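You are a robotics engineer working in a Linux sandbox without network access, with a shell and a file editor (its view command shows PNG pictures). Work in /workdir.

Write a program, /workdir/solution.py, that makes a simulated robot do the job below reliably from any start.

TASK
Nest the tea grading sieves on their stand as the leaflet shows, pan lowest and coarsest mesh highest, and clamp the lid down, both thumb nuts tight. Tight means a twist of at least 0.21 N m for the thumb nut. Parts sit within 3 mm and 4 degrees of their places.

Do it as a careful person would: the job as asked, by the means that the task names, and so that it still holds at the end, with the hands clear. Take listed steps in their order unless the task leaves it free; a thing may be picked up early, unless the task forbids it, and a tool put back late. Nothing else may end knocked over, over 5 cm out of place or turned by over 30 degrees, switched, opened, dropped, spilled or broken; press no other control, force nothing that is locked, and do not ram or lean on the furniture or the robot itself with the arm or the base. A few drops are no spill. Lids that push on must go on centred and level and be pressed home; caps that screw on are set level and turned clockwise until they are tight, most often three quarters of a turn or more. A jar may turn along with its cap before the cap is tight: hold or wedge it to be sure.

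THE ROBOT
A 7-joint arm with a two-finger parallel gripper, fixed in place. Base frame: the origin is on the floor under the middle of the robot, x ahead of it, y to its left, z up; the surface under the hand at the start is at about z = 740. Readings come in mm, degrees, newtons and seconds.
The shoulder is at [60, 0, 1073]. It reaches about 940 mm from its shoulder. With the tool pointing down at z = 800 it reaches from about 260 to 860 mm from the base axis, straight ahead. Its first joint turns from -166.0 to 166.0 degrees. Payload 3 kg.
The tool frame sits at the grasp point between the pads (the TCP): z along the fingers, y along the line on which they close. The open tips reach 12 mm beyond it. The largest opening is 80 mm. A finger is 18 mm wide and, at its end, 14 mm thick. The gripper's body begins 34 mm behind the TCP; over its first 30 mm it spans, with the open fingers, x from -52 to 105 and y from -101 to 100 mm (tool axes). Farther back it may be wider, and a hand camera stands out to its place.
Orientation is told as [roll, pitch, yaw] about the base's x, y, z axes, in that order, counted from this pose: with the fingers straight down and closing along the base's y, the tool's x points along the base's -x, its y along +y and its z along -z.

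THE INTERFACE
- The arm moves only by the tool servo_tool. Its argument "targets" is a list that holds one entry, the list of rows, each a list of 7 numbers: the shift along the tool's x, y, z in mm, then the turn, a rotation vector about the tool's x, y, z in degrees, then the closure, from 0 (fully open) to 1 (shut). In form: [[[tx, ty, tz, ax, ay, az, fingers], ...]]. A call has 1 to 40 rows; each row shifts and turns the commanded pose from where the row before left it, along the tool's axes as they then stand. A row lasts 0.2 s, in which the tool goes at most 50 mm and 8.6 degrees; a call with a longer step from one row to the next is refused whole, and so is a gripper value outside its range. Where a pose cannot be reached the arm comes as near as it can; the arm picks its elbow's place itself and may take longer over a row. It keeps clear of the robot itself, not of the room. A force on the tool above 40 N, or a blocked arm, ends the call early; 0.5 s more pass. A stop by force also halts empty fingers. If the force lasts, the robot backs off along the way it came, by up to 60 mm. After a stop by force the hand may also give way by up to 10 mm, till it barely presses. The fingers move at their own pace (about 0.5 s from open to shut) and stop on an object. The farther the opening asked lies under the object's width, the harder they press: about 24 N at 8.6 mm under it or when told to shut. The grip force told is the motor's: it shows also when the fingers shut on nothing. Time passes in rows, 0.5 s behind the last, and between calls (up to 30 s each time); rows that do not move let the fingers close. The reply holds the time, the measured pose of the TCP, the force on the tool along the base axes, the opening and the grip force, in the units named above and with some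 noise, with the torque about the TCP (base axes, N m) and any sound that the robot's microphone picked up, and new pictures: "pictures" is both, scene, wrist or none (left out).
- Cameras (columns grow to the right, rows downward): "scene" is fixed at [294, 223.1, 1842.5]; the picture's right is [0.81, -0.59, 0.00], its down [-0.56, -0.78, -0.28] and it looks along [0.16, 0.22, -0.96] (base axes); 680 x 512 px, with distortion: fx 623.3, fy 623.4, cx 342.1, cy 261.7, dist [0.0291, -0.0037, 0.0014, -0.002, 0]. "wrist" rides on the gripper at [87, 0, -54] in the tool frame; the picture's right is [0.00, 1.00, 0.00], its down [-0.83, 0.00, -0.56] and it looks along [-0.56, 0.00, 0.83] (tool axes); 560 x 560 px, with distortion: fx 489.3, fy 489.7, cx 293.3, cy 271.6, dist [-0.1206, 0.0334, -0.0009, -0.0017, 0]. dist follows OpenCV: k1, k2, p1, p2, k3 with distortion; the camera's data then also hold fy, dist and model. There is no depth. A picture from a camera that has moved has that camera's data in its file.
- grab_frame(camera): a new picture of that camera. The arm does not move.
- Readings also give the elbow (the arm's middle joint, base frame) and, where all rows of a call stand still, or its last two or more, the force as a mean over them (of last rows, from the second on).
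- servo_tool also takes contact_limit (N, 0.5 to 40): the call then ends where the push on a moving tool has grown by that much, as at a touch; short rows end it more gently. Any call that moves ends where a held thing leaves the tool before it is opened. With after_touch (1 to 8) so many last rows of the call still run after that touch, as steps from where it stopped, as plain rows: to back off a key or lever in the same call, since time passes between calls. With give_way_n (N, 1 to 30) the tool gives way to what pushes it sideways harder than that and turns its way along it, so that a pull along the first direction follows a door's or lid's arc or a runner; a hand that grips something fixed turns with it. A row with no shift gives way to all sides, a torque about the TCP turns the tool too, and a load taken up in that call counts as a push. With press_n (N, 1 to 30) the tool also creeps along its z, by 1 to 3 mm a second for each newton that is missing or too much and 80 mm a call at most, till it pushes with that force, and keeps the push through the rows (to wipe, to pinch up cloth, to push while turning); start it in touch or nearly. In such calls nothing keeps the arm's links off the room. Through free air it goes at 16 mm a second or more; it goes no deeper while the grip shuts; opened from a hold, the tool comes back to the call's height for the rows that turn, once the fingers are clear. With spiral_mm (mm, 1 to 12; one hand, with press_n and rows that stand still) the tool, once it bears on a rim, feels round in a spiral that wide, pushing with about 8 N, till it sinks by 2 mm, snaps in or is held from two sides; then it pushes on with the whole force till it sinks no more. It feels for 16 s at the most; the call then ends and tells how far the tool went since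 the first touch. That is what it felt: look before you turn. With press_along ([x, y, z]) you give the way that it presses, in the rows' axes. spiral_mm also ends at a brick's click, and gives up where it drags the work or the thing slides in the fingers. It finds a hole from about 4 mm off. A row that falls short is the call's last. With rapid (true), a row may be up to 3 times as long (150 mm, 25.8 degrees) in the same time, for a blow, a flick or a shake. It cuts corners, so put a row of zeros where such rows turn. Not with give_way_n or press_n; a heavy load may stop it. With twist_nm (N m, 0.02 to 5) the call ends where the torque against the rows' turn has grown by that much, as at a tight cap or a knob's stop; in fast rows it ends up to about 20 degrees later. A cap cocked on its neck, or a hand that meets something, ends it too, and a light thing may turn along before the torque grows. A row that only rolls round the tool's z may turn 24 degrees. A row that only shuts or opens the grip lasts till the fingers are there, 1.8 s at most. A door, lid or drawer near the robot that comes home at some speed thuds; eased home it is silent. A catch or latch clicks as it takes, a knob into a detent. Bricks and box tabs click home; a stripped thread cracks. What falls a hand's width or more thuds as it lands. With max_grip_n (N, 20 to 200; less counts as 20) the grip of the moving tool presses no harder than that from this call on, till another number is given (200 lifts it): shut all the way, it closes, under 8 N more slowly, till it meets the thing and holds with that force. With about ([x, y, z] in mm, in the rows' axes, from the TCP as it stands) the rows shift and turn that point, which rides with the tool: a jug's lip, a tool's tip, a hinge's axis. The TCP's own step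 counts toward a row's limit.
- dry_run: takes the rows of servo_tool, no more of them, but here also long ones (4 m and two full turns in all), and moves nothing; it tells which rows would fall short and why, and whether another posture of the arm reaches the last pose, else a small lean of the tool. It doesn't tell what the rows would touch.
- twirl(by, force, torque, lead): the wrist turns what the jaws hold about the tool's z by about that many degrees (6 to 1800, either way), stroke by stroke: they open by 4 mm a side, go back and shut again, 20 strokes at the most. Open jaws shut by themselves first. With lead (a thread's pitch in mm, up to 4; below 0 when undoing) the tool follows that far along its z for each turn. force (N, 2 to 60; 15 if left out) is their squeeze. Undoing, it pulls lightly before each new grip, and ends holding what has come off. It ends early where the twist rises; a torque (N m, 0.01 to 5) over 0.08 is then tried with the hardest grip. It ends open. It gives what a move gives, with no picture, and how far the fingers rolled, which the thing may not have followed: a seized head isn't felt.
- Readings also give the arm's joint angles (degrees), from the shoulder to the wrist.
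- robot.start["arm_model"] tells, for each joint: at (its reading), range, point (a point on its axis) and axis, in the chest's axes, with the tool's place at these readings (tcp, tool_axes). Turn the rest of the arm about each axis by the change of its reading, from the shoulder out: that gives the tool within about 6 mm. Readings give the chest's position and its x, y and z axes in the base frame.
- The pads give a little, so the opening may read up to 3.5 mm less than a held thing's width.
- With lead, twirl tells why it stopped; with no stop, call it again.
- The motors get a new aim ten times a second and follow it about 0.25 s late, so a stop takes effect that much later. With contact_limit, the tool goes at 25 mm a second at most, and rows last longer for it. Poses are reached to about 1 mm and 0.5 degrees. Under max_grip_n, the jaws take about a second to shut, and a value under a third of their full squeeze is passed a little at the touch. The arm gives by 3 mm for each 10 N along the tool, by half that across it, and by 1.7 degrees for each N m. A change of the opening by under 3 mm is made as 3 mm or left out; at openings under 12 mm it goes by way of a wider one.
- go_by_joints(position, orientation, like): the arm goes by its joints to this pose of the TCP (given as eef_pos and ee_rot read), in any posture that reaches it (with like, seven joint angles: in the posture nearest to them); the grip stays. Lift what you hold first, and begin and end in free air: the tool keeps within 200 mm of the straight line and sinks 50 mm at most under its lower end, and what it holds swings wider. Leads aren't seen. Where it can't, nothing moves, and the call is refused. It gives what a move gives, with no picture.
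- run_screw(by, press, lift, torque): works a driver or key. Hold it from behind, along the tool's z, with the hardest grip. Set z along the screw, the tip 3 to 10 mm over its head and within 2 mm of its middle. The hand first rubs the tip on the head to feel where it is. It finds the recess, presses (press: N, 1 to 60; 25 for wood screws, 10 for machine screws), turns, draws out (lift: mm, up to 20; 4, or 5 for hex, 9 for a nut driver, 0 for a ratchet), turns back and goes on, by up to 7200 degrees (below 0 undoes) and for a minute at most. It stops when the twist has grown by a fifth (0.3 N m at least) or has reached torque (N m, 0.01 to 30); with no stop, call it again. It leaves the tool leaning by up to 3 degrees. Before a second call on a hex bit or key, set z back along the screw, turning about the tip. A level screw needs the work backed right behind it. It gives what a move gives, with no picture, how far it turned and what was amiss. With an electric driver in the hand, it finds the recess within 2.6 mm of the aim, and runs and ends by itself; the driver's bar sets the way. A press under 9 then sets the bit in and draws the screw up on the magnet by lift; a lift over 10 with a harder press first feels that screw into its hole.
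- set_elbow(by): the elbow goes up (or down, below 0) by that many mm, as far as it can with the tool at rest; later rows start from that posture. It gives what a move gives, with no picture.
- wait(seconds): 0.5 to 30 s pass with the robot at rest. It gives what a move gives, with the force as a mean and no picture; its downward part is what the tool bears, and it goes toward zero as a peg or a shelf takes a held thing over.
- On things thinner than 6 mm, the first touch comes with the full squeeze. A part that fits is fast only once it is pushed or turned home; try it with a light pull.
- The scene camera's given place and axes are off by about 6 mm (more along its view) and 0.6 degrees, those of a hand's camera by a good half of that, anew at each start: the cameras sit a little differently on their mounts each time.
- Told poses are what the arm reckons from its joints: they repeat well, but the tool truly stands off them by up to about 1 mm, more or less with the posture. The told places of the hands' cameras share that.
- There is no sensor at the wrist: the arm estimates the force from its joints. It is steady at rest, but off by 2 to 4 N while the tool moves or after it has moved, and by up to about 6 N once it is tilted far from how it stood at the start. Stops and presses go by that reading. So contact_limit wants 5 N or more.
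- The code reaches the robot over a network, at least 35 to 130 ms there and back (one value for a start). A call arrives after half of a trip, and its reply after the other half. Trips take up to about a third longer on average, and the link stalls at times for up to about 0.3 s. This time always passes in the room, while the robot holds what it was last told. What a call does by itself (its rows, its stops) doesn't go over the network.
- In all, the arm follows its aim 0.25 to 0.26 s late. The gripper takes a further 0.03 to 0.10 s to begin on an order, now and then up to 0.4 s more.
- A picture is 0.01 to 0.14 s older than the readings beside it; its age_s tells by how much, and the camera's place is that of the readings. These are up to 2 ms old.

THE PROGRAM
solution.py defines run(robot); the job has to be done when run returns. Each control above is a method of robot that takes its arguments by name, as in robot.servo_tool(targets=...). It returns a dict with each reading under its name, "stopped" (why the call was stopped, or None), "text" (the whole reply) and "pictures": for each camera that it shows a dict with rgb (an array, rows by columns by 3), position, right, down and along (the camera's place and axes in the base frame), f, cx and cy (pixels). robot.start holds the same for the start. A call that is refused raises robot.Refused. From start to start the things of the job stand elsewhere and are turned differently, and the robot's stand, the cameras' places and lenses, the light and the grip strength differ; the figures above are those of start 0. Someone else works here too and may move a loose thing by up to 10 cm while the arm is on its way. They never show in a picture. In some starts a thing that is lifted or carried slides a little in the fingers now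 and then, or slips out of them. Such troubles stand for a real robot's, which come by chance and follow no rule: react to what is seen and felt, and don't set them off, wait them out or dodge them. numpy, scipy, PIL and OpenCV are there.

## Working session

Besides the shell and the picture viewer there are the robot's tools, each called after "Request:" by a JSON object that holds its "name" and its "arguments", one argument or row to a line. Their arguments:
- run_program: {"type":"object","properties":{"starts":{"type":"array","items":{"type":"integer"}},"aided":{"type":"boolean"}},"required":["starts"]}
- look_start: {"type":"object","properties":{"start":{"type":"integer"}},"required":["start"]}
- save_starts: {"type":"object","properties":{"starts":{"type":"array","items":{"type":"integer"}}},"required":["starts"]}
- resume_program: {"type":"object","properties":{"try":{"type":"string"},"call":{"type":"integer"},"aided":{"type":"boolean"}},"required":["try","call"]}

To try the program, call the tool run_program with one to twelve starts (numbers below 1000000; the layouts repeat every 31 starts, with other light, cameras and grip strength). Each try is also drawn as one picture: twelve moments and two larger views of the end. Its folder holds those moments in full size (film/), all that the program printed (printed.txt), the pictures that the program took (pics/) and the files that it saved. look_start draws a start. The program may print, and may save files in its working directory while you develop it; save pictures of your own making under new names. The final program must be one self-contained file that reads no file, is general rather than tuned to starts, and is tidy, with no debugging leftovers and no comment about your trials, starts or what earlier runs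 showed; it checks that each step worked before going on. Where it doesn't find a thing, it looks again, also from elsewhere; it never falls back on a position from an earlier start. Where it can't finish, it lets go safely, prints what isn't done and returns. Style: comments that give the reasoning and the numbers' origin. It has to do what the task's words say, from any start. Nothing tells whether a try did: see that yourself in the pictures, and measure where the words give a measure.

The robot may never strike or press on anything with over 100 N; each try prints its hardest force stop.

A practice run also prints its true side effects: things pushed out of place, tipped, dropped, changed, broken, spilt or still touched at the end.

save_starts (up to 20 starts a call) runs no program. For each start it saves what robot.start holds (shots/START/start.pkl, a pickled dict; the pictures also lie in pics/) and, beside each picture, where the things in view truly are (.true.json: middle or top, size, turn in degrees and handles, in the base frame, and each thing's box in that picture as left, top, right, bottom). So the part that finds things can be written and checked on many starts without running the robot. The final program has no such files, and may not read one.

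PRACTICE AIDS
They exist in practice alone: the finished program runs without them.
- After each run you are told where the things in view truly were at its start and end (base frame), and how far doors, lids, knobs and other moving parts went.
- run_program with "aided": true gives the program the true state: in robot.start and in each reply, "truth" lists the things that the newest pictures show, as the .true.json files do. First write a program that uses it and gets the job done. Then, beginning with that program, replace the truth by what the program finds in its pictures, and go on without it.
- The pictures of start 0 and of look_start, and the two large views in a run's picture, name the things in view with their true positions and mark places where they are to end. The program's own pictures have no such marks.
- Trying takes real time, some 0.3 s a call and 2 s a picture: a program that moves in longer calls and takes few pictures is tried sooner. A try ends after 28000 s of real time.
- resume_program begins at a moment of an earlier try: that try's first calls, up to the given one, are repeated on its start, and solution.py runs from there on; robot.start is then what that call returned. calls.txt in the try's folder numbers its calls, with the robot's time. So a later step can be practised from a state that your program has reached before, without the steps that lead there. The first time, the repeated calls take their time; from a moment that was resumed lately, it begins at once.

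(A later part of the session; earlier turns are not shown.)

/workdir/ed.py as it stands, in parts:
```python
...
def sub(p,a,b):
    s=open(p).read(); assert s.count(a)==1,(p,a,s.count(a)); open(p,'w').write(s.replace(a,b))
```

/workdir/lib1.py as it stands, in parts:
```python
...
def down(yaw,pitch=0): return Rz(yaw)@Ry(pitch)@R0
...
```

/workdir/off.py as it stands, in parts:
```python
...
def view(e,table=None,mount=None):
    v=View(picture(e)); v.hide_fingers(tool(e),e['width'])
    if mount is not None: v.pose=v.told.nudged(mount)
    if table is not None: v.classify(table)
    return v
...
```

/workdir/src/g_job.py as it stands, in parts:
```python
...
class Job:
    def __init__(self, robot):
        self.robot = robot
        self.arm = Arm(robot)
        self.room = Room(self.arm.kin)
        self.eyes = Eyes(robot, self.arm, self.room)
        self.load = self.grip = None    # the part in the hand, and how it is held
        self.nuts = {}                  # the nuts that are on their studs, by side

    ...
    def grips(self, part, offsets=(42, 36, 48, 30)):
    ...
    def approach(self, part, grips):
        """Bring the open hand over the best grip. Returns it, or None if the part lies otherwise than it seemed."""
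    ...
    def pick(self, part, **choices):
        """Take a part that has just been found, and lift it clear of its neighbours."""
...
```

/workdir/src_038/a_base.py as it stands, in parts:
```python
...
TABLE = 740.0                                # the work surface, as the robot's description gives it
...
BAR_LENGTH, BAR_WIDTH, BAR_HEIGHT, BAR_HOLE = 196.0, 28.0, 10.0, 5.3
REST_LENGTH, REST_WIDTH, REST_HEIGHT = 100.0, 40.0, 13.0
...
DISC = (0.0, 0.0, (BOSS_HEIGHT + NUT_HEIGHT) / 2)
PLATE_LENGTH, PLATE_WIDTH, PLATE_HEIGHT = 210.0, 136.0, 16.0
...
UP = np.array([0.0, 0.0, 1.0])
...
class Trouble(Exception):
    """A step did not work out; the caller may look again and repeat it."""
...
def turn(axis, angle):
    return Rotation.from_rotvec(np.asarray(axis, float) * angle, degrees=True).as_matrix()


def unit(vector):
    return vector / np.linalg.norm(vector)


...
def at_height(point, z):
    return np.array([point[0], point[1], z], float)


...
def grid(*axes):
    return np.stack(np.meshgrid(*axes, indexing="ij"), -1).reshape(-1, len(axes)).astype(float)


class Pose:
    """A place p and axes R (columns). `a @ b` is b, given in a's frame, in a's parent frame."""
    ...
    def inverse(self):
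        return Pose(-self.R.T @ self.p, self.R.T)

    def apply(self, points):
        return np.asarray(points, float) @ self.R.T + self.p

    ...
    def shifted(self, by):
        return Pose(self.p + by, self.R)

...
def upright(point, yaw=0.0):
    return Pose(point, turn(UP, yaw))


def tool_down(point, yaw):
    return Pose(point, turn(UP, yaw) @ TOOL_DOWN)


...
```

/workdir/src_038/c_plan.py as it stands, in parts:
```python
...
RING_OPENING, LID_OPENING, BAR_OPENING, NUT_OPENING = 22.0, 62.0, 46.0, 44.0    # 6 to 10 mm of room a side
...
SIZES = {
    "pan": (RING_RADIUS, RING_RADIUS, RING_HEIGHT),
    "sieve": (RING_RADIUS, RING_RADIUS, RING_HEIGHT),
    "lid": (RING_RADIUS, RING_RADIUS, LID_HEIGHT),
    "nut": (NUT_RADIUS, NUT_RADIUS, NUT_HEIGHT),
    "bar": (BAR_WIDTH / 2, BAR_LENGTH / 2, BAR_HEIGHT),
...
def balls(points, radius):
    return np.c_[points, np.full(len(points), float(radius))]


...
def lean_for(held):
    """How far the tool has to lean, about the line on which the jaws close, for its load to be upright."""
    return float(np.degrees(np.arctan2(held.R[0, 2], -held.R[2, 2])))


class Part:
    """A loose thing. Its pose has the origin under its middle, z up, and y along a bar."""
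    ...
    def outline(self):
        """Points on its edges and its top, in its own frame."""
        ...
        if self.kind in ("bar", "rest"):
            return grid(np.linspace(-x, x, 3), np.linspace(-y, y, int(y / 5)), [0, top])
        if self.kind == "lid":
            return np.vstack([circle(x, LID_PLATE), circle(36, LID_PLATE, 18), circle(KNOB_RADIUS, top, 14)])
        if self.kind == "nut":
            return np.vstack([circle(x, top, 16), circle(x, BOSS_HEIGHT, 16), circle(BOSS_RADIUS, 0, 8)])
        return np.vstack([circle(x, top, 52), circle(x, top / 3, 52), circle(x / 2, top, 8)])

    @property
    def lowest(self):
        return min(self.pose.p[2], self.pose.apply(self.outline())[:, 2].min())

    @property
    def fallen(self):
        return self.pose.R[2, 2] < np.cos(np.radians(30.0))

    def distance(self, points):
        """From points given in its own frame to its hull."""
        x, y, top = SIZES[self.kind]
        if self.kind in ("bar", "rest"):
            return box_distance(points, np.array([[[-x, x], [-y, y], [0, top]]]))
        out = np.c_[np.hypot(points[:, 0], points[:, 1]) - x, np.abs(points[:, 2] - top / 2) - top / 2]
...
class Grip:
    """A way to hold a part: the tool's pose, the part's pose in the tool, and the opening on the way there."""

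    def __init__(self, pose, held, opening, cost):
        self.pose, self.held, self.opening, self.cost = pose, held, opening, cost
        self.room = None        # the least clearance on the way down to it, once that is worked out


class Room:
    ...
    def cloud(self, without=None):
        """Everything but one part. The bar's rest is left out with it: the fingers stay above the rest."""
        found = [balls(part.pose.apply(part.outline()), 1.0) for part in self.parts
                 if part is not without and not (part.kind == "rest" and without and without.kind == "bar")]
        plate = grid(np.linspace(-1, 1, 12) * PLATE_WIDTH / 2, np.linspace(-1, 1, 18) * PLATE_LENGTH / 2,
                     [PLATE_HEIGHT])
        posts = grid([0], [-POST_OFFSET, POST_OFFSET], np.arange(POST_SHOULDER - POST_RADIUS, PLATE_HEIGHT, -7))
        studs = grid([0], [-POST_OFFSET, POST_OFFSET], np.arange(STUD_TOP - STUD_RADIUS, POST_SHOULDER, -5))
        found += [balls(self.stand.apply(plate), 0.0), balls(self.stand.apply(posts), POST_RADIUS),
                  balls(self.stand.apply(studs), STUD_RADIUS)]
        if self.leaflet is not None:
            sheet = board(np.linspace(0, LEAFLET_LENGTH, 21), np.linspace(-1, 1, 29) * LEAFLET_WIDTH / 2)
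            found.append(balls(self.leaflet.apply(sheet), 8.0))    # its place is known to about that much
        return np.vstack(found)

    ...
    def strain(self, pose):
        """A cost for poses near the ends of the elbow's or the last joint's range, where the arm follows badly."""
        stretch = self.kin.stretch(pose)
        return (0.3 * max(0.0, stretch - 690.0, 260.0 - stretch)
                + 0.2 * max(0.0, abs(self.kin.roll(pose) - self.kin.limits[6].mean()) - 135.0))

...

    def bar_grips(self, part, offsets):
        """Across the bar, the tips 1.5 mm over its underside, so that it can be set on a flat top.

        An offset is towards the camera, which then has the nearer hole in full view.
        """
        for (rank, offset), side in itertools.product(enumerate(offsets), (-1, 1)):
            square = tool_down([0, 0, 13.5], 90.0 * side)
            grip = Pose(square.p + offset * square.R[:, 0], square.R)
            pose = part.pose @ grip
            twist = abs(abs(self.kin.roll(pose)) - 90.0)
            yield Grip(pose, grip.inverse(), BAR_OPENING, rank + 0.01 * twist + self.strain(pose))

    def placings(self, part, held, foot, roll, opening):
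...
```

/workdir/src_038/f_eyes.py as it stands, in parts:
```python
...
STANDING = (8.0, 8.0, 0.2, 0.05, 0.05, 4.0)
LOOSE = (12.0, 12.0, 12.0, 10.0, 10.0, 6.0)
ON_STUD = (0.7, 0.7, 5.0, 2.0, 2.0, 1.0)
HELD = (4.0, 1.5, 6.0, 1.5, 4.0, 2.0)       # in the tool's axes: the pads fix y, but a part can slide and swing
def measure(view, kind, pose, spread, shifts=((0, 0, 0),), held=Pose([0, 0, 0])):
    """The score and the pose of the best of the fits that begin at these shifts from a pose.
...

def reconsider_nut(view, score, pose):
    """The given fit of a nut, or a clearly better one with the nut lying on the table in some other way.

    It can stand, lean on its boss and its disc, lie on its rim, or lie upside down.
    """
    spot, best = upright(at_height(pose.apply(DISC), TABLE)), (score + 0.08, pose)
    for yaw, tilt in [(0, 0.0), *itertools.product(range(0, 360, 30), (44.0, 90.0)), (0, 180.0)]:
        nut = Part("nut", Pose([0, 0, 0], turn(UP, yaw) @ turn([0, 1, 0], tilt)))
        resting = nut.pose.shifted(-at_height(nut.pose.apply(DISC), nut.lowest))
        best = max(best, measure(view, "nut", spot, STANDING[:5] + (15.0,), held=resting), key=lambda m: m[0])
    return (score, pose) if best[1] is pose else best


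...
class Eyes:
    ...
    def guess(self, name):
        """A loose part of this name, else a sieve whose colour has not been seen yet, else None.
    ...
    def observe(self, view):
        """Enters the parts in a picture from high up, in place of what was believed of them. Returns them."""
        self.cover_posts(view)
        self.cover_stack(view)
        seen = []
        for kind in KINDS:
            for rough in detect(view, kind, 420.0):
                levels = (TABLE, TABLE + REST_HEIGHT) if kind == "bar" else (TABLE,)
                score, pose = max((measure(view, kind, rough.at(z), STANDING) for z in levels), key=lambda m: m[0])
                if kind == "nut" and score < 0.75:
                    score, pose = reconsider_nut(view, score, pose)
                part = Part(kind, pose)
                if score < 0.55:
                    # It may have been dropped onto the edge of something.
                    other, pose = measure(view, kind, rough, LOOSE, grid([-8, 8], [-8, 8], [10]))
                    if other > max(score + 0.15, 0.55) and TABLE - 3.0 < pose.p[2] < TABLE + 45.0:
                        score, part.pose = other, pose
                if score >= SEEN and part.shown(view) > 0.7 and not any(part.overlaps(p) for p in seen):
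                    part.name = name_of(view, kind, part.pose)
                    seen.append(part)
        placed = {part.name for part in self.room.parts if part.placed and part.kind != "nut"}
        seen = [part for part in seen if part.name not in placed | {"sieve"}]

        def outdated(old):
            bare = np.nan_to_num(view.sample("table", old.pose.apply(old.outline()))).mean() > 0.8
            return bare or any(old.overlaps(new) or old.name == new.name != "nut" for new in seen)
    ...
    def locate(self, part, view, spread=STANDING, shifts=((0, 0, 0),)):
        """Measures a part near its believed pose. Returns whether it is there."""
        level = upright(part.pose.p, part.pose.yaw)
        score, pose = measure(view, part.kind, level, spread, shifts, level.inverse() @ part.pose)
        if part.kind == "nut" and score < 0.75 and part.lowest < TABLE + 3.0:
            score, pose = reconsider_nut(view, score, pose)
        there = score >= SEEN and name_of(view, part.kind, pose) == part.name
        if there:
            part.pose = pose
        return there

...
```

```bash
cd /workdir && cat src/g_job.py
```

```text
# ----------------------------------------------------------------------------------------------
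# The job
# ----------------------------------------------------------------------------------------------
# What the opening reads with each kind in the jaws; the pads give by up to 3.5 mm.
HELD_WIDTH = {"pan": (1.0, 7.0), "sieve": (1.0, 7.0), "lid": (37.0, 45.0), "bar": (24.0, 31.0), "nut": (27.0, 34.0)}
# How far each kind goes down over the rim or the studs below it. A nut slips on this far before its thread takes.
ENTRY = {"pan": SEAT_TOP - PLATE_HEIGHT, "sieve": SKIRT, "lid": SKIRT, "bar": STUD_TOP - POST_SHOULDER, "nut": 13.5}
HOVER = 16.0            # room under a carried part, which may slide down by half of that on the way
MIDDLE_ROLL = -45.0     # the middle of the last joint's range


class Job:
    def __init__(self, robot):
        self.robot = robot
        self.arm = Arm(robot)
        self.room = Room(self.arm.kin)
        self.eyes = Eyes(robot, self.arm, self.room)
        self.load = self.grip = None    # the part in the hand, and how it is held
        self.nuts = {}                  # the nuts that are on their studs, by side

    # ---- getting about -----------------------------------------------------------------------
    def rise(self):
        if self.arm.aim.p[2] < HIGH - 3.0:
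            self.arm.move(*self.room.column(self.arm.aim)[1:])

    def travel(self, goal):
        self.rise()
        self.arm.jump(goal)

    def rolled(self, point, roll):
        """The upright tool at this point with the last joint at this angle."""
        return tool_down(point, self.arm.kin.azimuth(np.asarray(point, float)) - roll)

    def look_at(self, point, roll):
        """Bring a point into the middle of the hand's picture; the camera looks past the tool's axis."""
        pose = self.rolled(point, roll)
        self.travel(self.room.above(pose.shifted(pose.R[:, 0] * 0.25 * (HIGH - point[2])), HIGH))
        return self.eyes.look()

    # ---- finding things ----------------------------------------------------------------------
    def search(self):
        """Yields pictures of the table: the scene camera's with the arm turned to either side, then the hand's."""
        kin, view = self.arm.kin, View(self.robot.start["pictures"]["scene"])
        along = view.pose.R[:, 2]
        middle = view.pose.p + along * (TABLE - view.pose.p[2]) / along[2]
        middle = middle if self.room.stand is None else self.room.stand.p
        work = WORK_AREA[np.linalg.norm(WORK_AREA - middle, axis=1) < 520.0]

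        def beside(swing, distance, z):
            # The arm stays out of the room behind the robot, which no camera shows.
            return at_height(kin.shoulder + distance * heading(np.clip(kin.azimuth(middle) + swing, -95, 95)), z)

        def hidden(pose):
            view.open[:] = 1
            view.hide(arm_spheres(kin, kin.inverse(pose)))
            away = abs(kin.azimuth(pose.p) - kin.azimuth(self.arm.pose.p))
            return np.isnan(view.read(view.open, view.project(work))).mean() + 1e-4 * away

        parkings = [min((self.rolled(beside(side * swing, 380.0, HIGH + 60.0), 0.0) for swing in (60, 80, 100)),
                        key=hidden) for side in (-1, 1)]
        for pose in sorted(parkings, key=hidden):
            self.travel(pose)
            yield self.eyes.look_down()
        # The hand's picture takes in about 400 mm of the table, so these overlap.
        for swing in (0, 25, -25, 50, -50, 75, -75):
            yield self.look_at(beside(swing, 760.0, TABLE), 0.0)
            yield self.look_at(beside(swing, 440.0, TABLE), 90.0 if swing > 0 else -90.0)

    def survey(self):
        """Find the stand, measure it from six sides, and note what lies about."""
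        self.room.stand = next((pose for pose in map(self.eyes.spot_stand, self.search()) if pose), None)
        if self.room.stand is None:
            raise Trouble("the stand was not found")
        views = []
        for roll, back in ((90, 110), (90, 0), (0, 0), (-90, 0), (-180, 0), (0, 130)):
            pose = self.rolled(self.room.stand.p, roll)
            self.travel(self.room.above(pose.shifted(pose.R[:, 0] * back), HIGH + 20.0))
            views.append(self.eyes.look())
        self.eyes.calibrate(views)
        self.eyes.take_stock(self.eyes.scene)
        for view in views:
            self.eyes.observe(view)

    def confirm(self, guess, name):
        """Look at a believed part from up to three sides. Returns the part of this name if it is there."""
        for roll in (90.0, -90.0, 0.0):
            view = self.look_at(guess.pose.p, roll)
            # One that was left on the stand is not in the table's plane, where the search by colour looks.
            if (guess.lowest > TABLE + PLATE_HEIGHT - 2.0
                    and self.eyes.locate(guess, view, LOOSE, grid([-14, 0, 14], [-14, 0, 14], [6]))):
                return guess
            for part in self.eyes.observe(view):
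                if part.name == name and gap(part.pose.p, guess.pose.p) < 60.0:
                    return part
            if guess not in self.room.parts:
                return None
        self.room.parts.remove(guess)
        return None

    def find(self, name):
        pictures = self.search()
        for _ in range(40):
            guess = self.eyes.guess(name)
            if guess is not None:
                part = self.confirm(guess, name)
                if part is not None:
                    return part
                continue
            view = next(pictures, None)
            if view is None:
                break
            self.eyes.take_stock(view)
        raise Trouble(f"the {name} was not found")

    # ---- handling ----------------------------------------------------------------------------
    def grips(self, part, offsets=(42, 36, 48, 30)):
        if part.kind == "bar":
            return self.room.bar_grips(part, offsets)
        if part.kind == "lid":
            return self.room.round_grips(part, LID_HEIGHT - 2.0, LID_OPENING, MIDDLE_ROLL)
        if part.kind == "nut" and part.fallen:
            return self.room.righting_grips(part)
        if part.kind == "nut":
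            return self.room.round_grips(part, NUT_HEIGHT - 1.0, NUT_OPENING, MIDDLE_ROLL)
        return self.room.ring_grips(part)

    def holds(self, part):
        self.arm.jaws(0.0)
        least, most = HELD_WIDTH[part.kind]
        return least < self.arm.width < most

    def approach(self, part, grips):
        """Bring the open hand over the best grip. Returns it, or None if the part lies otherwise than it seemed."""
        arm, room = self.arm, self.room
        # The boxes and balls are a few mm larger than what they stand for, so at a pinch they may overlap.
        grip = room.best(grips, room.cloud(part), needed=-4.0)
        if grip is None:
            raise Trouble(f"there is no room to grip the {part.name}")
        planned, way = part.pose, room.column(grip.pose)
        self.travel(way[-1])
        arm.jaws(grip.opening)
        # It may be moved while the hand is on its way, so it is looked at again from 140 and from 40 mm.
        for leg in (way[:2:-1], way[2:0:-1]):
            change = part.pose @ planned.inverse()
            arm.move(*[change @ pose for pose in leg], wary=grip.room < TIGHT)
            view = self.eyes.look()
            self.eyes.cover_posts(view)
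            if part.shown(view) > 0.35 and not self.eyes.locate(part, view):
                raise Trouble(f"the {part.name} has moved")
            if gap(part.pose.p, planned.p) > 7.0 or part.pose.angle_to(planned) > 20.0:
                return None
        grip.pose = part.pose @ planned.inverse() @ grip.pose
        return grip

    def pick(self, part, **choices):
        """Take a part that has just been found, and lift it clear of its neighbours."""
        arm, room = self.arm, self.room
        grip = self.approach(part, self.grips(part, **choices)) or self.approach(part, self.grips(part, **choices))
        if grip is None:
            raise Trouble(f"the {part.name} has moved")
        goal, tight = grip.pose, grip.room < TIGHT
        arm.move(goal.shifted(UP * 30.0), wary=tight)
        arm.settle(goal.shifted(UP * 24.0))
        if arm.feel(-UP * 24.0) and arm.pose.p[2] > goal.p[2] + 3.0:
            raise Trouble(f"the fingers met something beside the {part.name}")
        if not self.holds(part):
            arm.jaws(grip.opening)
            raise Trouble(f"the {part.name} is not in the jaws")
        grip.held = grip.held.shifted([0.0, 0.0, arm.pose.p[2] - goal.p[2]])
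        if part.kind in ("pan", "sieve"):
            grip.opening = RING_OPENING    # it may have been drawn in with a wider one
        self.load, self.grip = part, grip
        arm.move(*room.column(goal)[1:4] if tight else [room.above(goal, goal.p[2] + 44.0)], speed=60.0, wary=tight)
        grip.held = self.eyes.in_hand(part, grip.held)

    def hover(self, foot, height, roll=None):
        """The best way to hold the load at this height over a foot, or None."""
        room, part, grip = self.room, self.load, self.grip
        roll = room.kin.roll(self.arm.aim) if roll is None else roll
        placings = room.placings(part, grip.held, foot.shifted(UP * height), roll, grip.opening)
        return room.best(placings, room.cloud(part))

    def bring(self, foot, height, roll=None):
        """Carry the load to this height over a foot. Returns the pose that it will have on that foot."""
        arm, room, part, grip = self.arm, self.room, self.load, self.grip
        hover = self.hover(foot, height, roll)
        if hover is None:
            raise Trouble(f"there is no room to put the {part.name} down")
        arm.move(*room.carry(arm.aim, hover.pose, part, grip.held, arm.width)[1:])
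        return upright(foot.p, (hover.pose @ grip.held).yaw)

    def insert(self, foot, roll=None):
        """Let the load down onto its foot by touch. Where it stands on a rim or a stud, it feels its way in."""
        arm, grip, drop = self.arm, self.grip, ENTRY[self.load.kind] + HOVER
        place = self.bring(foot, drop, roll)
        for _ in range(3):
            grip.held = self.eyes.in_hand(self.load, grip.held)
            goal = place @ grip.held.inverse()
            arm.settle(goal.shifted(UP * drop))
            arm.feel(-UP * (drop + 4.0), arm.PUSH if self.load.kind == "nut" else arm.TOUCH)
            if arm.pose.p[2] > goal.p[2] + 3.0:
                arm.ease_in()
            if arm.pose.p[2] < goal.p[2] + 3.0:
                return self.release()
            arm.move(arm.aim.at(goal.p[2] + drop), speed=40.0)
        raise Trouble(f"the {self.load.name} does not go home")

    def release(self):
        self.load.pose = self.arm.pose @ self.grip.held
        self.load = None
        self.arm.jaws(self.grip.opening)

    def let_down(self):
        """Lower the load until it stands on whatever is under it, and let go."""
        for _ in range(4):
            room = (self.arm.aim @ self.grip.held).p[2] - TABLE + 1.0
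            if room < 1.0 or self.arm.feel(-UP * room):
                break
        self.release()

    def set_aside(self):
        """Put the load on a bare spot of the table, well away from the stand, and as upright as the hand allows.

        The hand turns a fallen nut by up to 75 degrees. From upside down that tips it onto its rim, which
        takes 68; from there a second turn stands it on its foot.
        """
        part, grip = self.load, self.grip
        if part.fallen:
            # From here on `held` stands for the spot of the table under the turned nut, or under the hand where
            # that hangs lower. The hand's boxes are 3 mm larger than the hand.
            tool = Pose([0, 0, 0], TOOL_DOWN @ turn([0, 1, 0], np.clip(lean_for(grip.held), *LEANS)))
            lowest = min(Part(part.kind, tool @ grip.held).lowest, tool.apply(HAND_CORNERS)[:, 2].min() + 3.0)
            grip.held = tool.inverse() @ upright(UP * lowest)
        for foot in itertools.islice(self.eyes.bare_spots(part, self.arm.aim @ grip.held), 30):
            if self.hover(foot, HOVER + 8.0):
                self.bring(foot, HOVER + 8.0)
                return self.let_down()
        raise Trouble(f"there is no bare spot for the {part.name}")

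    def seated(self, part, foot):
        """Whether a part is within the task's 3 mm and 4 degrees of its foot."""
        return np.linalg.norm(part.pose.p - foot.p) < 3.0 and part.pose.tilt < 4.0 and not part.fallen

    # ---- the steps ---------------------------------------------------------------------------
    def clear_bar(self):
        """The bar may lie so near the stand that the hand could not get at it beside the finished stack."""
        bar = self.find("bar")
        if gap(bar.pose.p, self.room.stand.p) < 250.0:
            self.pick(bar, offsets=(0, 15, -15, 30, -30, 50, -50, 70, -70))
            self.set_aside()

    def assemble(self, name, foot, roll=None):
        """Put a part on its foot and see that it sits there. Returns the part."""
        part = self.find(name)
        if not self.seated(part, foot):
            self.pick(part)
            if part.kind == "nut" and abs(lean_for(self.grip.held)) > 6.0:
                raise Trouble("the nut could only be had aslant, and needs a new grip")
            self.insert(foot, roll)
            self.arm.move(self.arm.aim.shifted(UP * (70.0 if part.kind == "nut" else 130.0)))
            there = self.eyes.locate(part, self.eyes.look(), LOOSE, [(0, 0, 0), (0, 0, 6)])
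            if not (there and self.seated(part, foot)):
                raise Trouble(f"the {name} is not seated")
        part.placed = True
        return part

    def stack(self, level):
        self.assemble(STACK[level], self.room.seat(level))

    def fit_bar(self):
        self.assemble("bar", self.room.stand.shifted(UP * POST_SHOULDER))

    def fit_nut(self, side):
        self.nuts[side] = self.assemble("nut", self.room.stud(side).shifted(-UP * ENTRY["nut"]), MIDDLE_ROLL)

    def tighten(self, side):
        """Run a nut down its stud until it stands on the bar and takes the full torque."""
        arm, nut = self.arm, self.nuts[side]
        home, first = TABLE + POST_SHOULDER + BAR_HEIGHT, nut.pose.p

        def around(lift=0.0):
            # The jaws drag the loose stand towards their middle, so that keeps halfway to where the nut first stood.
            # The tips stay 4 mm over the nut's foot, and so clear of the bar.
            z = max(nut.pose.p[2], home) + NUT_HEIGHT - 1.0 + lift
            return self.rolled(at_height((first + nut.pose.p) / 2, z), MIDDLE_ROLL)

        def height():
            if not self.eyes.locate(nut, self.eyes.look(), ON_STUD, grid([0], [0], [0, -3])):
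                raise Trouble("a nut is not on its stud")
            return nut.pose.p[2] - home

        self.travel(self.room.above(around(), HIGH))
        arm.jaws(NUT_OPENING)
        arm.move(around(30.0))
        if arm.feel(-UP * 30.0):
            raise Trouble("the fingers met something beside a nut")
        before, spare = height(), 0.0
        for _ in range(20):
            # Heights are good to 0.6 mm. The last of the way goes in single strokes, because fingers that slide
            # round a tight nut shake the stand.
            angle = float(np.clip(360.0 * (before - 0.6) / THREAD_PITCH, 100.0, 720.0))
            arm.settle(around())
            tight = arm.twirl(angle, NUT_OPENING)
            after = height()
            spare += angle * (before < 0.6)
            # 500 degrees are more than the thread had left: the nut has then stood the full grip's sliding torque.
            if after < 2.0 and (tight or spare >= 500.0):
                return
            if tight and after > before - 0.5:
                # It binds above the bar, so it is eased back by half a turn.
                arm.twirl(-180.0, NUT_OPENING)
                after = height()
            before = after
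        raise Trouble("a nut does not come tight")

    def shift_lid(self, lid, by):
        """Take the upper 9 mm of its knob, which juts out on both sides of the bar. Returns whether there is room."""
        arm, room = self.arm, self.room
        poses = [tool_down(lid.pose.p + UP * (LID_HEIGHT + 3.0), room.stand.yaw + 90.0 * side) for side in (-1, 1)]
        grip = room.best([Grip(pose, None, LID_OPENING, room.strain(pose)) for pose in poses], room.cloud(lid))
        if grip is None:
            return False
        self.travel(room.above(grip.pose, HIGH))
        arm.jaws(LID_OPENING)
        arm.settle(grip.pose.shifted(UP * 40.0))
        if arm.feel(-UP * 40.0):
            raise Trouble("the fingers met something beside the lid's knob")
        try:
            if self.holds(lid):
                arm.settle(grip.pose.shifted(by))
        finally:
            arm.jaws(LID_OPENING)    # rising with the knob would lift the whole stand
        return True

    def centre_lid(self):
        """The strokes rock the light stand, and the lid wanders in its play. Where it has gone far, it is put back."""
        lid = next(part for part in self.room.parts if part.kind == "lid" and part.placed)
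        for shifts_left in (2, 1, 0):
            back = self.eyes.lid_offset(lid, self.nuts.values(), self.look_at(lid.pose.p, 0.0))
            # The offset is measured to about 0.4 mm, so 1.8 keeps well inside the task's 3 mm.
            if np.linalg.norm(back) < 1.8 or not shifts_left or not self.shift_lid(lid, back):
                break
        if np.linalg.norm(back) >= 3.0:
            raise Trouble("the lid is off centre")

    # ---- troubles ----------------------------------------------------------------------------
    def empty_hand(self):
        """Set down what the hand still holds. What has slipped out is sought where it will have come down."""
        part = self.load
        if part is not None and self.holds(part):
            try:
                self.set_aside()
            except Trouble:
                if self.holds(part):
                    self.let_down()
        if self.load is not None:
            self.release()
            below = [other for other in self.room.parts if other.placed and other.overlaps(part)]
            top = max([other.pose.p[2] + PITCH for other in below], default=TABLE)
            on_plate = (np.abs(self.room.stand.local(part.pose.p)[:2]) < [PLATE_WIDTH / 2, PLATE_LENGTH / 2]).all()
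            part.pose = upright(at_height(part.pose.p, max(top, TABLE + PLATE_HEIGHT * on_plate)), part.pose.yaw)

    def persist(self, step, *arguments):
        """Do a step; after a trouble, clear the hand, check the stand and begin the step anew."""
        for attempt in range(15):
            try:
                if attempt and self.eyes.calibrated:
                    self.empty_hand()
                    self.eyes.follow_stand(self.look_at(self.room.stand.p + UP * 100.0, 0.0))
                return step(*arguments)
            except (Trouble, self.robot.Refused) as trouble:
                print(f"Trouble: {trouble}")
        return False

    def plan(self):
        """The leaflet's steps, each with its words."""
        sides = ((-1, "right"), (1, "left"))
        return ([("find the stand", self.survey), ("lay the bar ready", self.clear_bar)]
                + [(f"nest the {name}", self.stack, level) for level, name in enumerate(STACK)]
                + [("put the bar on", self.fit_bar)]
                + [(f"put the {word} nut on", self.fit_nut, side) for side, word in sides]
                + [(f"tighten the {word} nut", self.tighten, side) for side, word in sides]
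                + [("check that the lid is centred", self.centre_lid)])

    def withdraw(self):
        try:
            self.empty_hand()
            self.rise()
        except (Trouble, self.robot.Refused) as trouble:
            print(f"The hand could not withdraw: {trouble}")


def run(robot):
    job = Job(robot)
    left = job.plan()
    while left and job.persist(*left[0][1:]) is not False:
        left.pop(0)
    job.withdraw()
    if left:
        print("Not done: " + ", ".join(step[0] for step in left))
    else:
        print("The sieves are nested, the lid is clamped and both nuts are tight.")
```

```bash
cd /workdir && cat t_bar.py r204.py res.py dev.py build.py ed.py; cat TODO.txt | head -40
```

```text
from t_lid import *
def setup(d):
    P=pics(d); E,_=eyes_for(d)
    sc=mk(next(p for p in P if p[1]=='scene')); sc.classify(table_colour(sc)); E.scene=sc; E.room.stand=E.spot_stand(sc)
    W=[p for p in P if p[1]=='wrist']; E.calibrate([mk(p) for p in W[:6]])
    def get(n,w=46):
        v=mk(next(p for p in P if p[0]==n),w); v.pose=v.told.nudged(E.mount); v.classify(E.table); E.cover_posts(v); return v
    return E,get
if __name__=='__main__':
    E,get=setup('runs/038_start222')
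    for n in (241,244,247,256,258,262,264):
        try: v=get(n)
        except StopIteration: continue
        D=detect(v,'bar',420); print(n,[(r.p.round(),round(r.yaw)) for r in D])
        rough=D[0] if D else upright([602,-105,740],-3)
        for z in (740,753):
            s,p=measure(v,'bar',rough.at(z),STANDING); print('   flat',z,round(s,2),p.p)
        s,p=measure(v,'bar',rough,LOOSE,grid([-8,8],[-8,8],[10])); print('   loose',round(s,2),p.p,round(p.tilt))
        for tilt in (-50,-25,0,25,50,90):
            b=Part('bar',Pose([0,0,0],turn([0,1,0],tilt))); mid=b.pose.apply([0,0,5]); t=time.time()
            s,p=measure(v,'bar',upright(at_height(rough.p,TABLE+mid[2]-b.lowest),rough.yaw),(8,8,6,3,15,4),held=b.pose.shifted(-mid))
            print('   roll',tilt,round(s,2),p.apply([0,0,5]),'roll %.0f pitch %.1f yaw %.1f low %.1f  %.2fs'%(np.degrees(np.arctan2(-p.R[2,0],p.R[2,2])),np.degrees(np.arcsin(p.R[2,1])),p.yaw,Part('bar',p).lowest,time.time()-t))
hook(Eyes,'lid_offset',lambda s,r,*a:_print('offset',r.round(2).tolist(),[(t['name'][:6],t['centre'][:2]) for t in TRUTH[0] if t['name'] not in('leaflet','bar rest')]))
def run(robot):
    ST=json.load(open('/workdir/st035.json')); k=min(ST,key=lambda k:gap(ST[k]['stand'],robot.start['eef_pos'])); e=ST[k]
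    st=pickle.load(open(f'/workdir/shots/{int(k)%31}/start.pkl','rb'))
    class R:
        start=dict(robot.start,arm_model=st['arm_model'],pictures=st['pictures']); Refused=robot.Refused
        def __getattr__(s,n): return getattr(robot,n)
    job=Job(R()); E=job.eyes; room=job.room; job.arm.closure=1-job.arm.width/80
    E.mount=np.array(e['mount']); E.table=np.array(e['table']); E.calibrated=True; room.stand=upright(e['stand'][:3],e['stand'][3]); room.leaflet=upright(e['leaflet'][:3],e['leaflet'][3])
    def add(n,pose):
        q=Part(n.split()[-1],pose); q.name=n; q.placed=True; room.parts.append(q); return q
    for l,n in enumerate(STACK): add(n,room.seat(l))
    add('bar',room.stand.shifted(UP*POST_SHOULDER))
    for s in (-1,1): job.nuts[s]=add('nut',room.stud(s).at(937.6))
    go(job,job.plan()[-1:])

import pickle
def resume(robot,d,pic,layout,first):
    """Rebuild the job as it was at a logged picture, and go on from a step."""
    st=pickle.load(open(f'/workdir/shots/{layout}/start.pkl','rb')); L=json.load(open(f'/workdir/runs/{d}/log.json')); e=L[pic]
    class R:
        start=dict(robot.start,arm_model=st['arm_model'],pictures=st['pictures']); Refused=robot.Refused
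        def __getattr__(s,n): return getattr(robot,n)
    job=Job(R()); E=job.eyes; job.arm.closure=1-job.arm.width/80 if robot.start['finger_force']<5 else 1.0
    E.mount=np.array(e['mount']); E.table=np.array(e['table']); E.calibrated=True; job.room.stand=upright(e['stand'][:3],e['stand'][3])
    for n,placed,p,Rm in e['parts']:
        q=Part(n.split()[-1],Pose(p,Rm)); q.name=n; q.placed=placed; job.room.parts.append(q)
        if n=='nut' and placed: job.nuts[int(np.sign(job.room.stand.local(q.pose.p)[1]))]=q
    import sys; sys.path.insert(0,'/workdir'); import data
    s=[x for x in data.load_run(f'/workdir/runs/{d}')[:pic] if x['camera']=='scene'][0]
    E.scene=v=View(data.picture(s)); v.hide(arm_spheres(job.arm.kin,s['q'])); v.classify(table_colour(v))
    seen=E.spot_stand(v); E.scene_shift=job.room.stand.p-seen.p; v.pose=v.told.shifted(E.scene_shift); job.room.leaflet=detect_leaflet(v,job.room.stand)
    left=job.plan(); left=left[[s[0] for s in left].index(first):]
    return job,left
def go(job,left,n=99):
    left=left[:n]
    while left and job.persist(*left[0][1:]) is not False: left.pop(0)
    job.withdraw(); print('left',[s[0] for s in left])
import json,traceback
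np.set_printoptions(precision=1,suppress=True,linewidth=200)
KIND={'brass pan':'pan','sieve lid':'lid','thumb nut':'nut','clamp bar':'bar'}
TW=[None]; LOG=[]; JOB=None; CUR=['']; TRUTH=[[]]; DETAIL=[]
_print=print
def note(*a):
    DETAIL.append(f"{JOB.arm.reply['time']:7.1f} "+' '.join(str(x) for x in a)); open('detail.txt','w').write('\n'.join(DETAIL)+'\n')
def print(*a):
    note(*a); _print(int(JOB.arm.reply['time']),CUR[0],*[str(x)[:110] for x in a])
class Tap:
    def __init__(s,robot): s.r=robot; s.start=robot.start; s.Refused=robot.Refused
    def __getattr__(s,n): return getattr(s.r,n)
    def twirl(s,**k):
        TW[0]=s.r.twirl(**k); return TW[0]
    def grab_frame(s,camera):
        g=s.r.grab_frame(camera=camera); arm=JOB.arm; r=arm.reply; TRUTH[0]=g.get('truth',[])
        fr=[f.name for f in traceback.extract_stack()][:-1]; tag='/'.join(fr[fr.index('persist')+1:]) if 'persist' in fr else ''
        LOG.append(dict(tag=tag,camera=camera,time=r['time'],p=arm.pose.p.tolist(),R=arm.pose.R.tolist(),truth=TRUTH[0],q=r['joint angles'],width=r['width'],part=CUR[0],campos=list(g['pictures'][camera]['position']),
            mount=JOB.eyes.mount.tolist(),table=None if JOB.eyes.table is None else JOB.eyes.table.tolist(),stand=JOB.room.stand and [*JOB.room.stand.p.tolist(),JOB.room.stand.yaw],
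            parts=[(p.name,p.placed,p.pose.p.tolist(),p.pose.R.tolist()) for p in JOB.room.parts],held=JOB.load and (JOB.grip.held.p.tolist(),JOB.grip.held.R.tolist())))
        json.dump(LOG,open('log.json','w')); note('  pic',len(LOG)-1,tag)
        return g
def err(name,kind,pose):
    mid=pose.apply([0,0,SIZES[kind][2]/2]); l=[t for t in TRUTH[0] if KIND.get(t['name'],t['name'])==name]
    if not l: return ''
    t=min(l,key=lambda t:np.linalg.norm(mid-t['centre'])); return f"ERR {mid-t['centre']} truetilt {t['tilt']}"
def hook(cls,name,after,before=None):
    f=getattr(cls,name)
    def g(self,*a,**k):
        if before: before(self,*a,**k)
        r=f(self,*a,**k); after(self,r,*a,**k); return r
    setattr(cls,name,g)
LAST=[0]
_measure=measure
def measure(*a,**k):
    r=_measure(*a,**k); LAST[0]=r[0]; return r
hook(Eyes,'locate',lambda s,r,part,*a:note('  locate',part.name,r,f'{LAST[0]:.2f}',part.pose.p,f'tilt {part.pose.tilt:.1f}','in stand',s.room.stand.local(part.pose.p),err(part.name,part.kind,part.pose)))
hook(Eyes,'in_hand',lambda s,r,part,held:note('  in_hand',part.name,f'{LAST[0]:.2f}','change',(held.inverse()@r).p,f'{held.angle_to(r):.1f}deg w',s.arm.width,err(part.name,part.kind,s.arm.pose@r)))
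hook(Eyes,'observe',lambda s,r,v:note('  observe',[f'{p.name} {p.pose.p} {p.pose.tilt:.0f} {err(p.name,p.kind,p.pose)}' for p in r]))
hook(Eyes,'take_stock',lambda s,r,v:note('  stock',[f'{p.name} {p.pose.p[:2].round()}' for p in s.room.parts if not p.placed]))
hook(Eyes,'calibrate',lambda s,r,v:note('  stand',s.room.stand.p,round(s.room.stand.yaw,1),'mount',s.mount,'shift',s.scene_shift,'leaflet',s.room.leaflet and s.room.stand.local(s.room.leaflet.p)))
hook(Eyes,'follow_stand',lambda s,r,v:note('  follow',r,f'{LAST[0]:.2f}',s.room.stand.p,round(s.room.stand.yaw,1)))
hook(Job,'find',lambda s,r,n:note('found',n,r.pose.p),lambda s,n:CUR.__setitem__(0,n))
hook(Job,'pick',lambda s,r,p,**k:note('picked',p.name,f'room {s.grip.room:.0f} lean {s.grip.pose.tilt:.0f} roll {s.arm.kin.roll(s.grip.pose):.0f}'))
hook(Job,'release',lambda s,r:note('released at',s.arm.pose.p))
hook(Arm,'feel',lambda s,r,by,*a:note('  feel',by[2].round(1),r,'z',s.pose.p[2]))
hook(Arm,'twirl',lambda s,r,a,o:note('  twirl',round(a),r,s.pose.p,f'tilt {s.pose.tilt:.1f}',[TW[0].get(k) for k in('fingers rolled','strokes','joint angles','stopped')],'squeeze',s.squeeze))
def _sent(s,st,poses,**o):
    if st and 'as much as was asked' not in st or 'press_n' in o: note('  STOP',s.reply['text'].replace('\n',' | '))
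    if 'press_n' in o: _print(int(s.reply['time']),CUR[0],'spiral')
hook(Arm,'send',_sent)
_init=Job.__init__
def init(s,robot):
    global JOB
    JOB=s; _init(s,Tap(robot))
Job.__init__=init
import sys,glob
src=''.join(open(f).read() for f in sorted(glob.glob('src/*.py')))
for f in sys.argv[1:]: src+='\n\n'+open(f).read()
compile(src,'solution.py','exec'); open('solution.py','w').write(src); print(len(src.splitlines()),'lines')
import os; os.chdir('/workdir')
def sub(p,a,b):
    s=open(p).read(); assert s.count(a)==1,(p,a,s.count(a)); open(p,'w').write(s.replace(a,b))
- layout 17: nut behind right post, no grip with conservative wrist model
- check colour<->mesh order in all layouts
```

```bash
cd /workdir && cat > p5.py <<'EOF'
from ed import sub
# --- the bar after a fall
sub('src/c_plan.py','''    def fallen(self):
        return self.pose.R[2, 2] < np.cos(np.radians(30.0))
''','''    def fallen(self):
        """Whether it has tipped over; for the bar, whether it is rolled about its length."""
        if self.kind == "bar":
            return abs(self.pose.R[2, 0]) > np.sin(np.radians(6.0))
        return self.pose.R[2, 2] < np.cos(np.radians(30.0))
''')
sub('src/c_plan.py','''    def __init__(self, pose, held, opening, cost):
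        self.pose, self.held, self.opening, self.cost = pose, held, opening, cost
        self.room = None        # the least clearance on the way down to it, once that is worked out
''','''    def __init__(self, pose, held, opening, cost, makeshift=False):
        self.pose, self.held, self.opening, self.cost = pose, held, opening, cost
        self.makeshift = makeshift    # good only for laying the part down somewhere else
        self.room = None              # the least clearance on the way down to it, once that is worked out
''')
sub('src/c_plan.py','''        """Everything but one part. The bar's rest is left out with it: the fingers stay above the rest."""
        found = [balls(part.pose.apply(part.outline()), 1.0) for part in self.parts
                 if part is not without and not (part.kind == "rest" and without and without.kind == "bar")]
''','''        """Everything but one part. The rest is left out with a bar that lies on it: the fingers stay above it."""
        on_rest = without and without.kind == "bar" and without.lowest > TABLE + REST_HEIGHT - 3.0
        found = [balls(part.pose.apply(part.outline()), 1.0) for part in self.parts
                 if part is not without and not (part.kind == "rest" and on_rest)]
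''')
sub('src/c_plan.py','''    def bar_grips(self, part, offsets):
        """Across the bar, the tips 1.5 mm over its underside, so that it can be set on a flat top.

        An offset is towards the camera, which then has the nearer hole in full view.
        """
        for (rank, offset), side in itertools.product(enumerate(offsets), (-1, 1)):
            square = tool_down([0, 0, 13.5], 90.0 * side)
            grip = Pose(square.p + offset * square.R[:, 0], square.R)
            pose = part.pose @ grip
            twist = abs(abs(self.kin.roll(pose)) - 90.0)
            yield Grip(pose, grip.inverse(), BAR_OPENING, rank + 0.01 * twist + self.strain(pose))
''','''    def bar_grips(self, part, to_fit):
        """Across the bar, the tips 1.5 mm over its underside, so that it can be set on a flat top.

        To be fitted it is held off its middle, towards the camera, which then has the nearer hole in full view.
        The hand is too wide to follow a bar that is rolled, so that is taken like a flat one on its lowest edge.
        """
        along = part.pose.R[:, 1]
        across = unit(np.cross(along, UP))
        up = np.cross(across, along)
        depth = np.abs(up @ part.pose.R) @ [BAR_WIDTH / 2, 0.0, BAR_HEIGHT / 2]
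        flat = Pose(part.pose.apply([0, 0, BAR_HEIGHT / 2]) - depth * up, np.c_[across, along, up])
        places = [(offset, 40.0 + rank, True) for rank, offset in enumerate((0, 15, -15, 30, -30, 50, -50, 70, -70))]
        if to_fit and not part.fallen:
            places += [(offset, rank, False) for rank, offset in enumerate((42, 36, 48, 30))]
        for (offset, cost, makeshift), side in itertools.product(places, (-1, 1)):
            square = tool_down([0, 0, 13.5], 90.0 * side)
            grip = Pose(square.p + offset * square.R[:, 0], square.R)
            pose = flat @ grip
            twist = abs(abs(self.kin.roll(pose)) - 90.0)
            yield Grip(pose, grip.inverse(), BAR_OPENING, cost + 0.01 * twist + self.strain(pose), makeshift)
''')
sub('src/f_eyes.py','''def reconsider_nut(view, score, pose):
    """The given fit of a nut, or a clearly better one with the nut lying on the table in some other way.

    It can stand, lean on its boss and its disc, lie on its rim, or lie upside down.
    """
    spot, best = upright(at_height(pose.apply(DISC), TABLE)), (score + 0.08, pose)
    for yaw, tilt in [(0, 0.0), *itertools.product(range(0, 360, 30), (44.0, 90.0)), (0, 180.0)]:
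        nut = Part("nut", Pose([0, 0, 0], turn(UP, yaw) @ turn([0, 1, 0], tilt)))
        resting = nut.pose.shifted(-at_height(nut.pose.apply(DISC), nut.lowest))
        best = max(best, measure(view, "nut", spot, STANDING[:5] + (15.0,), held=resting), key=lambda m: m[0])
    return (score, pose) if best[1] is pose else best
''','''def fallen_fits(view, kind, pose):
    """Yields fits of a part near this pose, begun from the ways in which it may lie after a fall."""
    middle = DISC if kind == "nut" else (0.0, 0.0, SIZES[kind][2] / 2)
    spot = upright(at_height(pose.apply(middle), TABLE), pose.yaw)

    def resting(yaw, tilt, spread):
        part = Part(kind, Pose([0, 0, 0], turn(UP, yaw) @ turn([0, 1, 0], tilt)))
        centre = part.pose.apply(middle)
        return measure(view, kind, spot.shifted(UP * (centre[2] - part.lowest)), spread, held=part.pose.shifted(-centre))

    if kind == "nut":
        # It can stand, lean on its boss and its disc, lie on its rim, or lie upside down.
        for yaw, tilt in [(0, 0), *itertools.product(range(0, 360, 30), (44, 90)), (0, 180)]:
            yield resting(yaw, tilt, STANDING[:5] + (15.0,))
    else:
        # It may lie on the edge of something; the narrow bar can then be rolled far over.
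        yield measure(view, kind, spot, LOOSE, grid([-8, 8], [-8, 8], [10]))
        for roll in (-50, -25, 25, 50, 90) if kind == "bar" else ():
            yield resting(0, roll, ROLLED)


def reconsider(view, kind, score, pose):
    """The given fit, or a clearly better one with the part lying otherwise.

    The nut and the bar have a like outline however they lie, so a wrong fit of theirs still scores up to 0.7.
    """
    doubt, margin = {"nut": (0.75, 0.08), "bar": (0.75, 0.12)}.get(kind, (0.55, 0.15))
    better = [(other, lying) for other, lying in (fallen_fits(view, kind, pose) if score < doubt else ())
              if other > max(score + margin, 0.55) and TABLE - 4.0 < Part(kind, lying).lowest < TABLE + 45.0]
    return max(better, key=lambda result: result[0], default=(score, pose))
''')
sub('src/f_eyes.py','''ON_STUD = ''','''ROLLED = (8.0, 8.0, 6.0, 3.0, 15.0, 4.0)
ON_STUD = ''')
sub('src/f_eyes.py','''                if kind == "nut" and score < 0.75:
                    score, pose = reconsider_nut(view, score, pose)
                part = Part(kind, pose)
                if score < 0.55:
                    # It may have been dropped onto the edge of something.
                    other, pose = measure(view, kind, rough, LOOSE, grid([-8, 8], [-8, 8], [10]))
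                    if other > max(score + 0.15, 0.55) and TABLE - 3.0 < pose.p[2] < TABLE + 45.0:
                        score, part.pose = other, pose
''','''                score, pose = reconsider(view, kind, score, pose)
                part = Part(kind, pose)
''')
sub('src/f_eyes.py','''        if part.kind == "nut" and score < 0.75 and part.lowest < TABLE + 3.0:
            score, pose = reconsider_nut(view, score, pose)
''','''        if not part.on_stand:
            score, pose = reconsider(view, part.kind, score, pose)
''')
sub('src/c_plan.py','''    @property
    def fallen(self):''','''    @property
    def on_stand(self):
        return self.lowest > TABLE + PLATE_HEIGHT - 2.0

    @property
    def fallen(self):''')
sub('src/g_job.py','''            if (guess.lowest > TABLE + PLATE_HEIGHT - 2.0
                    and self.eyes.locate(guess, view, LOOSE, grid([-14, 0, 14], [-14, 0, 14], [6]))):
''','''            if guess.on_stand and self.eyes.locate(guess, view, LOOSE, grid([-14, 0, 14], [-14, 0, 14], [6])):
''')
sub('src/g_job.py','''    def grips(self, part, offsets=(42, 36, 48, 30)):
        if part.kind == "bar":
            return self.room.bar_grips(part, offsets)
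''','''    def grips(self, part, to_fit):
        if part.kind == "bar":
            return self.room.bar_grips(part, to_fit)
''')
sub('src/g_job.py','''    def pick(self, part, **choices):''','''    def pick(self, part, to_fit=True):''')
sub('src/g_job.py','''self.grips(part, **choices)) or self.approach(part, self.grips(part, **choices))''','''self.grips(part, to_fit)) or self.approach(part, self.grips(part, to_fit))''')
sub('src/g_job.py','''self.pick(bar, offsets=(0, 15, -15, 30, -30, 50, -50, 70, -70))''','''self.pick(bar, to_fit=False)''')
sub('src/g_job.py','''            if part.kind == "nut" and abs(lean_for(self.grip.held)) > 6.0:
                raise Trouble("the nut could only be had aslant, and needs a new grip")
''','''            if self.grip.makeshift or part.kind == "nut" and abs(lean_for(self.grip.held)) > 6.0:
                raise Trouble(f"the {name} has to be laid down for a better grip")
''')
sub('src/g_job.py','''        if part.fallen:
            # From here''','''        if part.kind == "nut" and part.fallen:
            # From here''')
EOF
python p5.py && python build.py && cat t_lid.py | head -30 && cat runs/038_start222/calls.txt | sed -n 205,224p | cut -c1-160
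```

```text
1771 lines
from off import *
from PIL import Image
import re
def pics(d):
    out=[]
    for f in sorted(glob.glob(d+'/pics/*.json')):
        n=int(f.split('/')[-1].split('_')[0])
        if n: out.append((n,f.split('_')[-1][:-5],json.load(open(f)),f[:-5]+'.png'))
    return sorted(out,key=lambda x:x[0])
CAM=Pose([87,0,-54],Rotation.from_matrix(np.array([[0,1,0],[-0.8288,0,-0.5595],[-0.5595,0,0.8288]]).T).as_matrix())
def mk(p,width=80):
    m=dict(p[2]); m['rgb']=np.array(Image.open(p[3]).convert('RGB')); v=View(m)
    if p[1]=='wrist': v.tool=v.told@CAM.inverse(); v.hide_fingers(v.tool,width)
    return v
def analyse(d):
    P=pics(d); E,_=eyes_for(d); calls={int(l.split()[0]):l.split()[1:] for l in open(d+'/calls.txt') if l.split()[0].isdigit()}
    sc=mk(next(p for p in P if p[1]=='scene')); sc.classify(table_colour(sc)); E.scene=sc; E.room.stand=E.spot_stand(sc)
    W=[p for p in P if p[1]=='wrist']; E.calibrate([mk(p) for p in W[:6]]); S=E.room.stand
    rows=[]
    for p in W[6:]:
        t=View(dict(p[2],rgb=np.zeros((4,4,3)))).told@CAM.inverse(); l=S.local(t.p)
        if not(abs(l[0])<5 and abs(abs(l[1])-80)<5 and t.p[2]<964) : continue
        v=mk(p,44); v.pose=v.told.nudged(E.mount); v.classify(E.table); side=int(np.sign(l[1]))
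        sn,nut=measure(v,'nut',upright(at_height(S.apply([0,80*side,0]),max(938,t.p[2]-16))),(2,2,5,1,1,1),grid([0],[0],[0,-3]))
        v.cover(S.apply(grid([-16,16],[-100,100],[188,198]))); v.cover(nut.apply(circle(17,17)))
        sl,lid=measure(v,'lid',S.shifted(UP*160),(3,3,0.05,0.05,0.05,1))
        rows.append((p[0],side,S.local(nut.p)-[0,80*side,198],S.local(lid.p)[:2],sn,sl))
    return rows
if __name__=='__main__':
  for d in sorted(sum((glob.glob(f'runs/{p}*') for p in sys.argv[1:]),[])):
205 343.9 s servo_tool
206 344.0 s grab_frame
207 344.8 s servo_tool
208 345.6 s servo_tool
209 347.7 s servo_tool
210 348.9 s servo_tool
211 350.2 s servo_tool
212 350.3 s grab_frame
213 356.6 s servo_tool
214 357.6 s servo_tool
215 358.7 s servo_tool
216 360.1 s servo_tool
217 362.7 s go_by_joints
218 362.8 s grab_frame
219 365.9 s go_by_joints
220 366.0 s grab_frame
221 368.1 s go_by_joints
222 368.2 s grab_frame
223 375.4 s go_by_joints
224 376.4 s servo_tool
```

```bash
cd /workdir && sed -i 's/on_stand/raised/g' src/*.py && python - <<'EOF'
from ed import sub
sub('src/c_plan.py','''    def raised(self):
''','''    def raised(self):
        """Whether it is on the stand or on another part, not on the table or the bar's rest."""
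''')
EOF
python build.py && cat off.py | head -40; grep -h -o "Trouble: .*" runs/03[5-8]*/printed.txt | sort | uniq -c | sort -rn | head -20; ls runs | tail -30 | tr '\n' ' '
```

```text
1772 lines
import sys,time,pickle,json,glob
from data import *
exec(''.join(open(f).read() for f in sorted(glob.glob('src/[a-f]_*.py'))))
np.set_printoptions(precision=2,suppress=True,linewidth=200)
KIND={'brass pan':'pan','sieve lid':'lid','thumb nut':'nut','clamp bar':'bar'}
RUNS=sorted(d[:-9] for d in glob.glob('runs/*/log.json'))
def tool(e): return Pose(e['p'],e['R'])
def view(e,table=None,mount=None):
    v=View(picture(e)); v.hide_fingers(tool(e),e['width'])
    if mount is not None: v.pose=v.told.nudged(mount)
    if table is not None: v.classify(table)
    return v
def tpose(t):
    foot=[*t['centre'][:2],t['foot_top_z'][0]]
    if t['name']=='sieve stand': return upright(foot,bearing(foot)+wrap(t['yaw']+90-bearing(foot),180))
    return upright(foot,t['yaw']+90 if t['name']=='clamp bar' else 0)
def draw(v,pose,model,k=1,reach=3):
    im=cv2.resize(v.rgb.astype(np.uint8),None,fx=k,fy=k,interpolation=cv2.INTER_CUBIC)
    P,px,n,f,num=find_edges(v,pose,model(pose.local(v.pose.p)),reach)
    for u,x in zip(px,f): cv2.circle(im,tuple(int(round((c+.5)*k-.5)) for c in u),1,(0,255,0) if abs(x)<1.5 else (255,0,0),-1)
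    return im[...,::-1]

class Fake:
    pass
def eyes_for(d):
    st=pickle.load(open('shots/0/start.pkl','rb')); arm=Fake(); arm.kin=Kinematics(st); room=Room(arm.kin); robot=Fake(); E=Eyes(robot,arm,room)
    def at(e):
        arm.pose=tool(e); arm.width=e['width']; arm.reply={'joint angles':e['q']}; robot.grab_frame=lambda camera:{'pictures':{camera:picture(e)}}
    return E,at
def tname(t): return KIND.get(t['name'],t['name'])
def restore(d,e):
    """Eyes and room as they were at a logged picture."""
    E,at=eyes_for(d); at(e); E.mount=np.array(e['mount']); E.table=None if e['table'] is None else np.array(e['table'])
    if e['stand']: E.room.stand=upright(e['stand'][:3],e['stand'][3])
    for n,placed,p,R in e['parts']:
        q=Part(n.split()[-1],Pose(p,R)); q.name=n; q.placed=placed; E.room.parts.append(q)
    return E
     15 Trouble: the bar has moved
      7 Trouble: stopped in row 4: the held thing left the tool; the commanded pose is now the measured one
      3 Trouble: the orange sieve has moved
      2 Trouble: the nut could only be had aslant, and needs a new grip
      2 Trouble: the blue sieve has moved
      2 Trouble: stopped in row 7: the held thing left the tool; the commanded pose is now the measured one
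      2 Trouble: stopped in row 5: the held thing left the tool; the commanded pose is now the measured one
      1 Trouble: the red sieve has moved
      1 Trouble: the pan has moved
      1 Trouble: the nut sits askew in the hand
      1 Trouble: the nut has moved
      1 Trouble: the blue sieve sits askew in the hand
      1 Trouble: stopped in row 9: the held thing left the tool; the commanded pose is now the measured one
      1 Trouble: stopped in row 6: the held thing left the tool; the commanded pose is now the measured one
      1 Trouble: stopped in row 29: the held thing left the tool; the commanded pose is now the measured one
      1 Trouble: stopped in row 24: the held thing left the tool; the commanded pose is now the measured one
      1 Trouble: stopped in row 21: the held thing left the tool; the commanded pose is now the measured one
031_start131 032_start125 033_start121 034_start123 035_start200 035_start201 035_start202 035_start203 035_start204 035_start205 035_start206 035_start207 035_start208 035_start209 035_start210 035_start211 036_start204 037_start205 038_start212 038_start213 038_start214 038_start215 038_start216 038_start217 038_start218 038_start219 038_start220 038_start221 038_start222 038_start223 
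```

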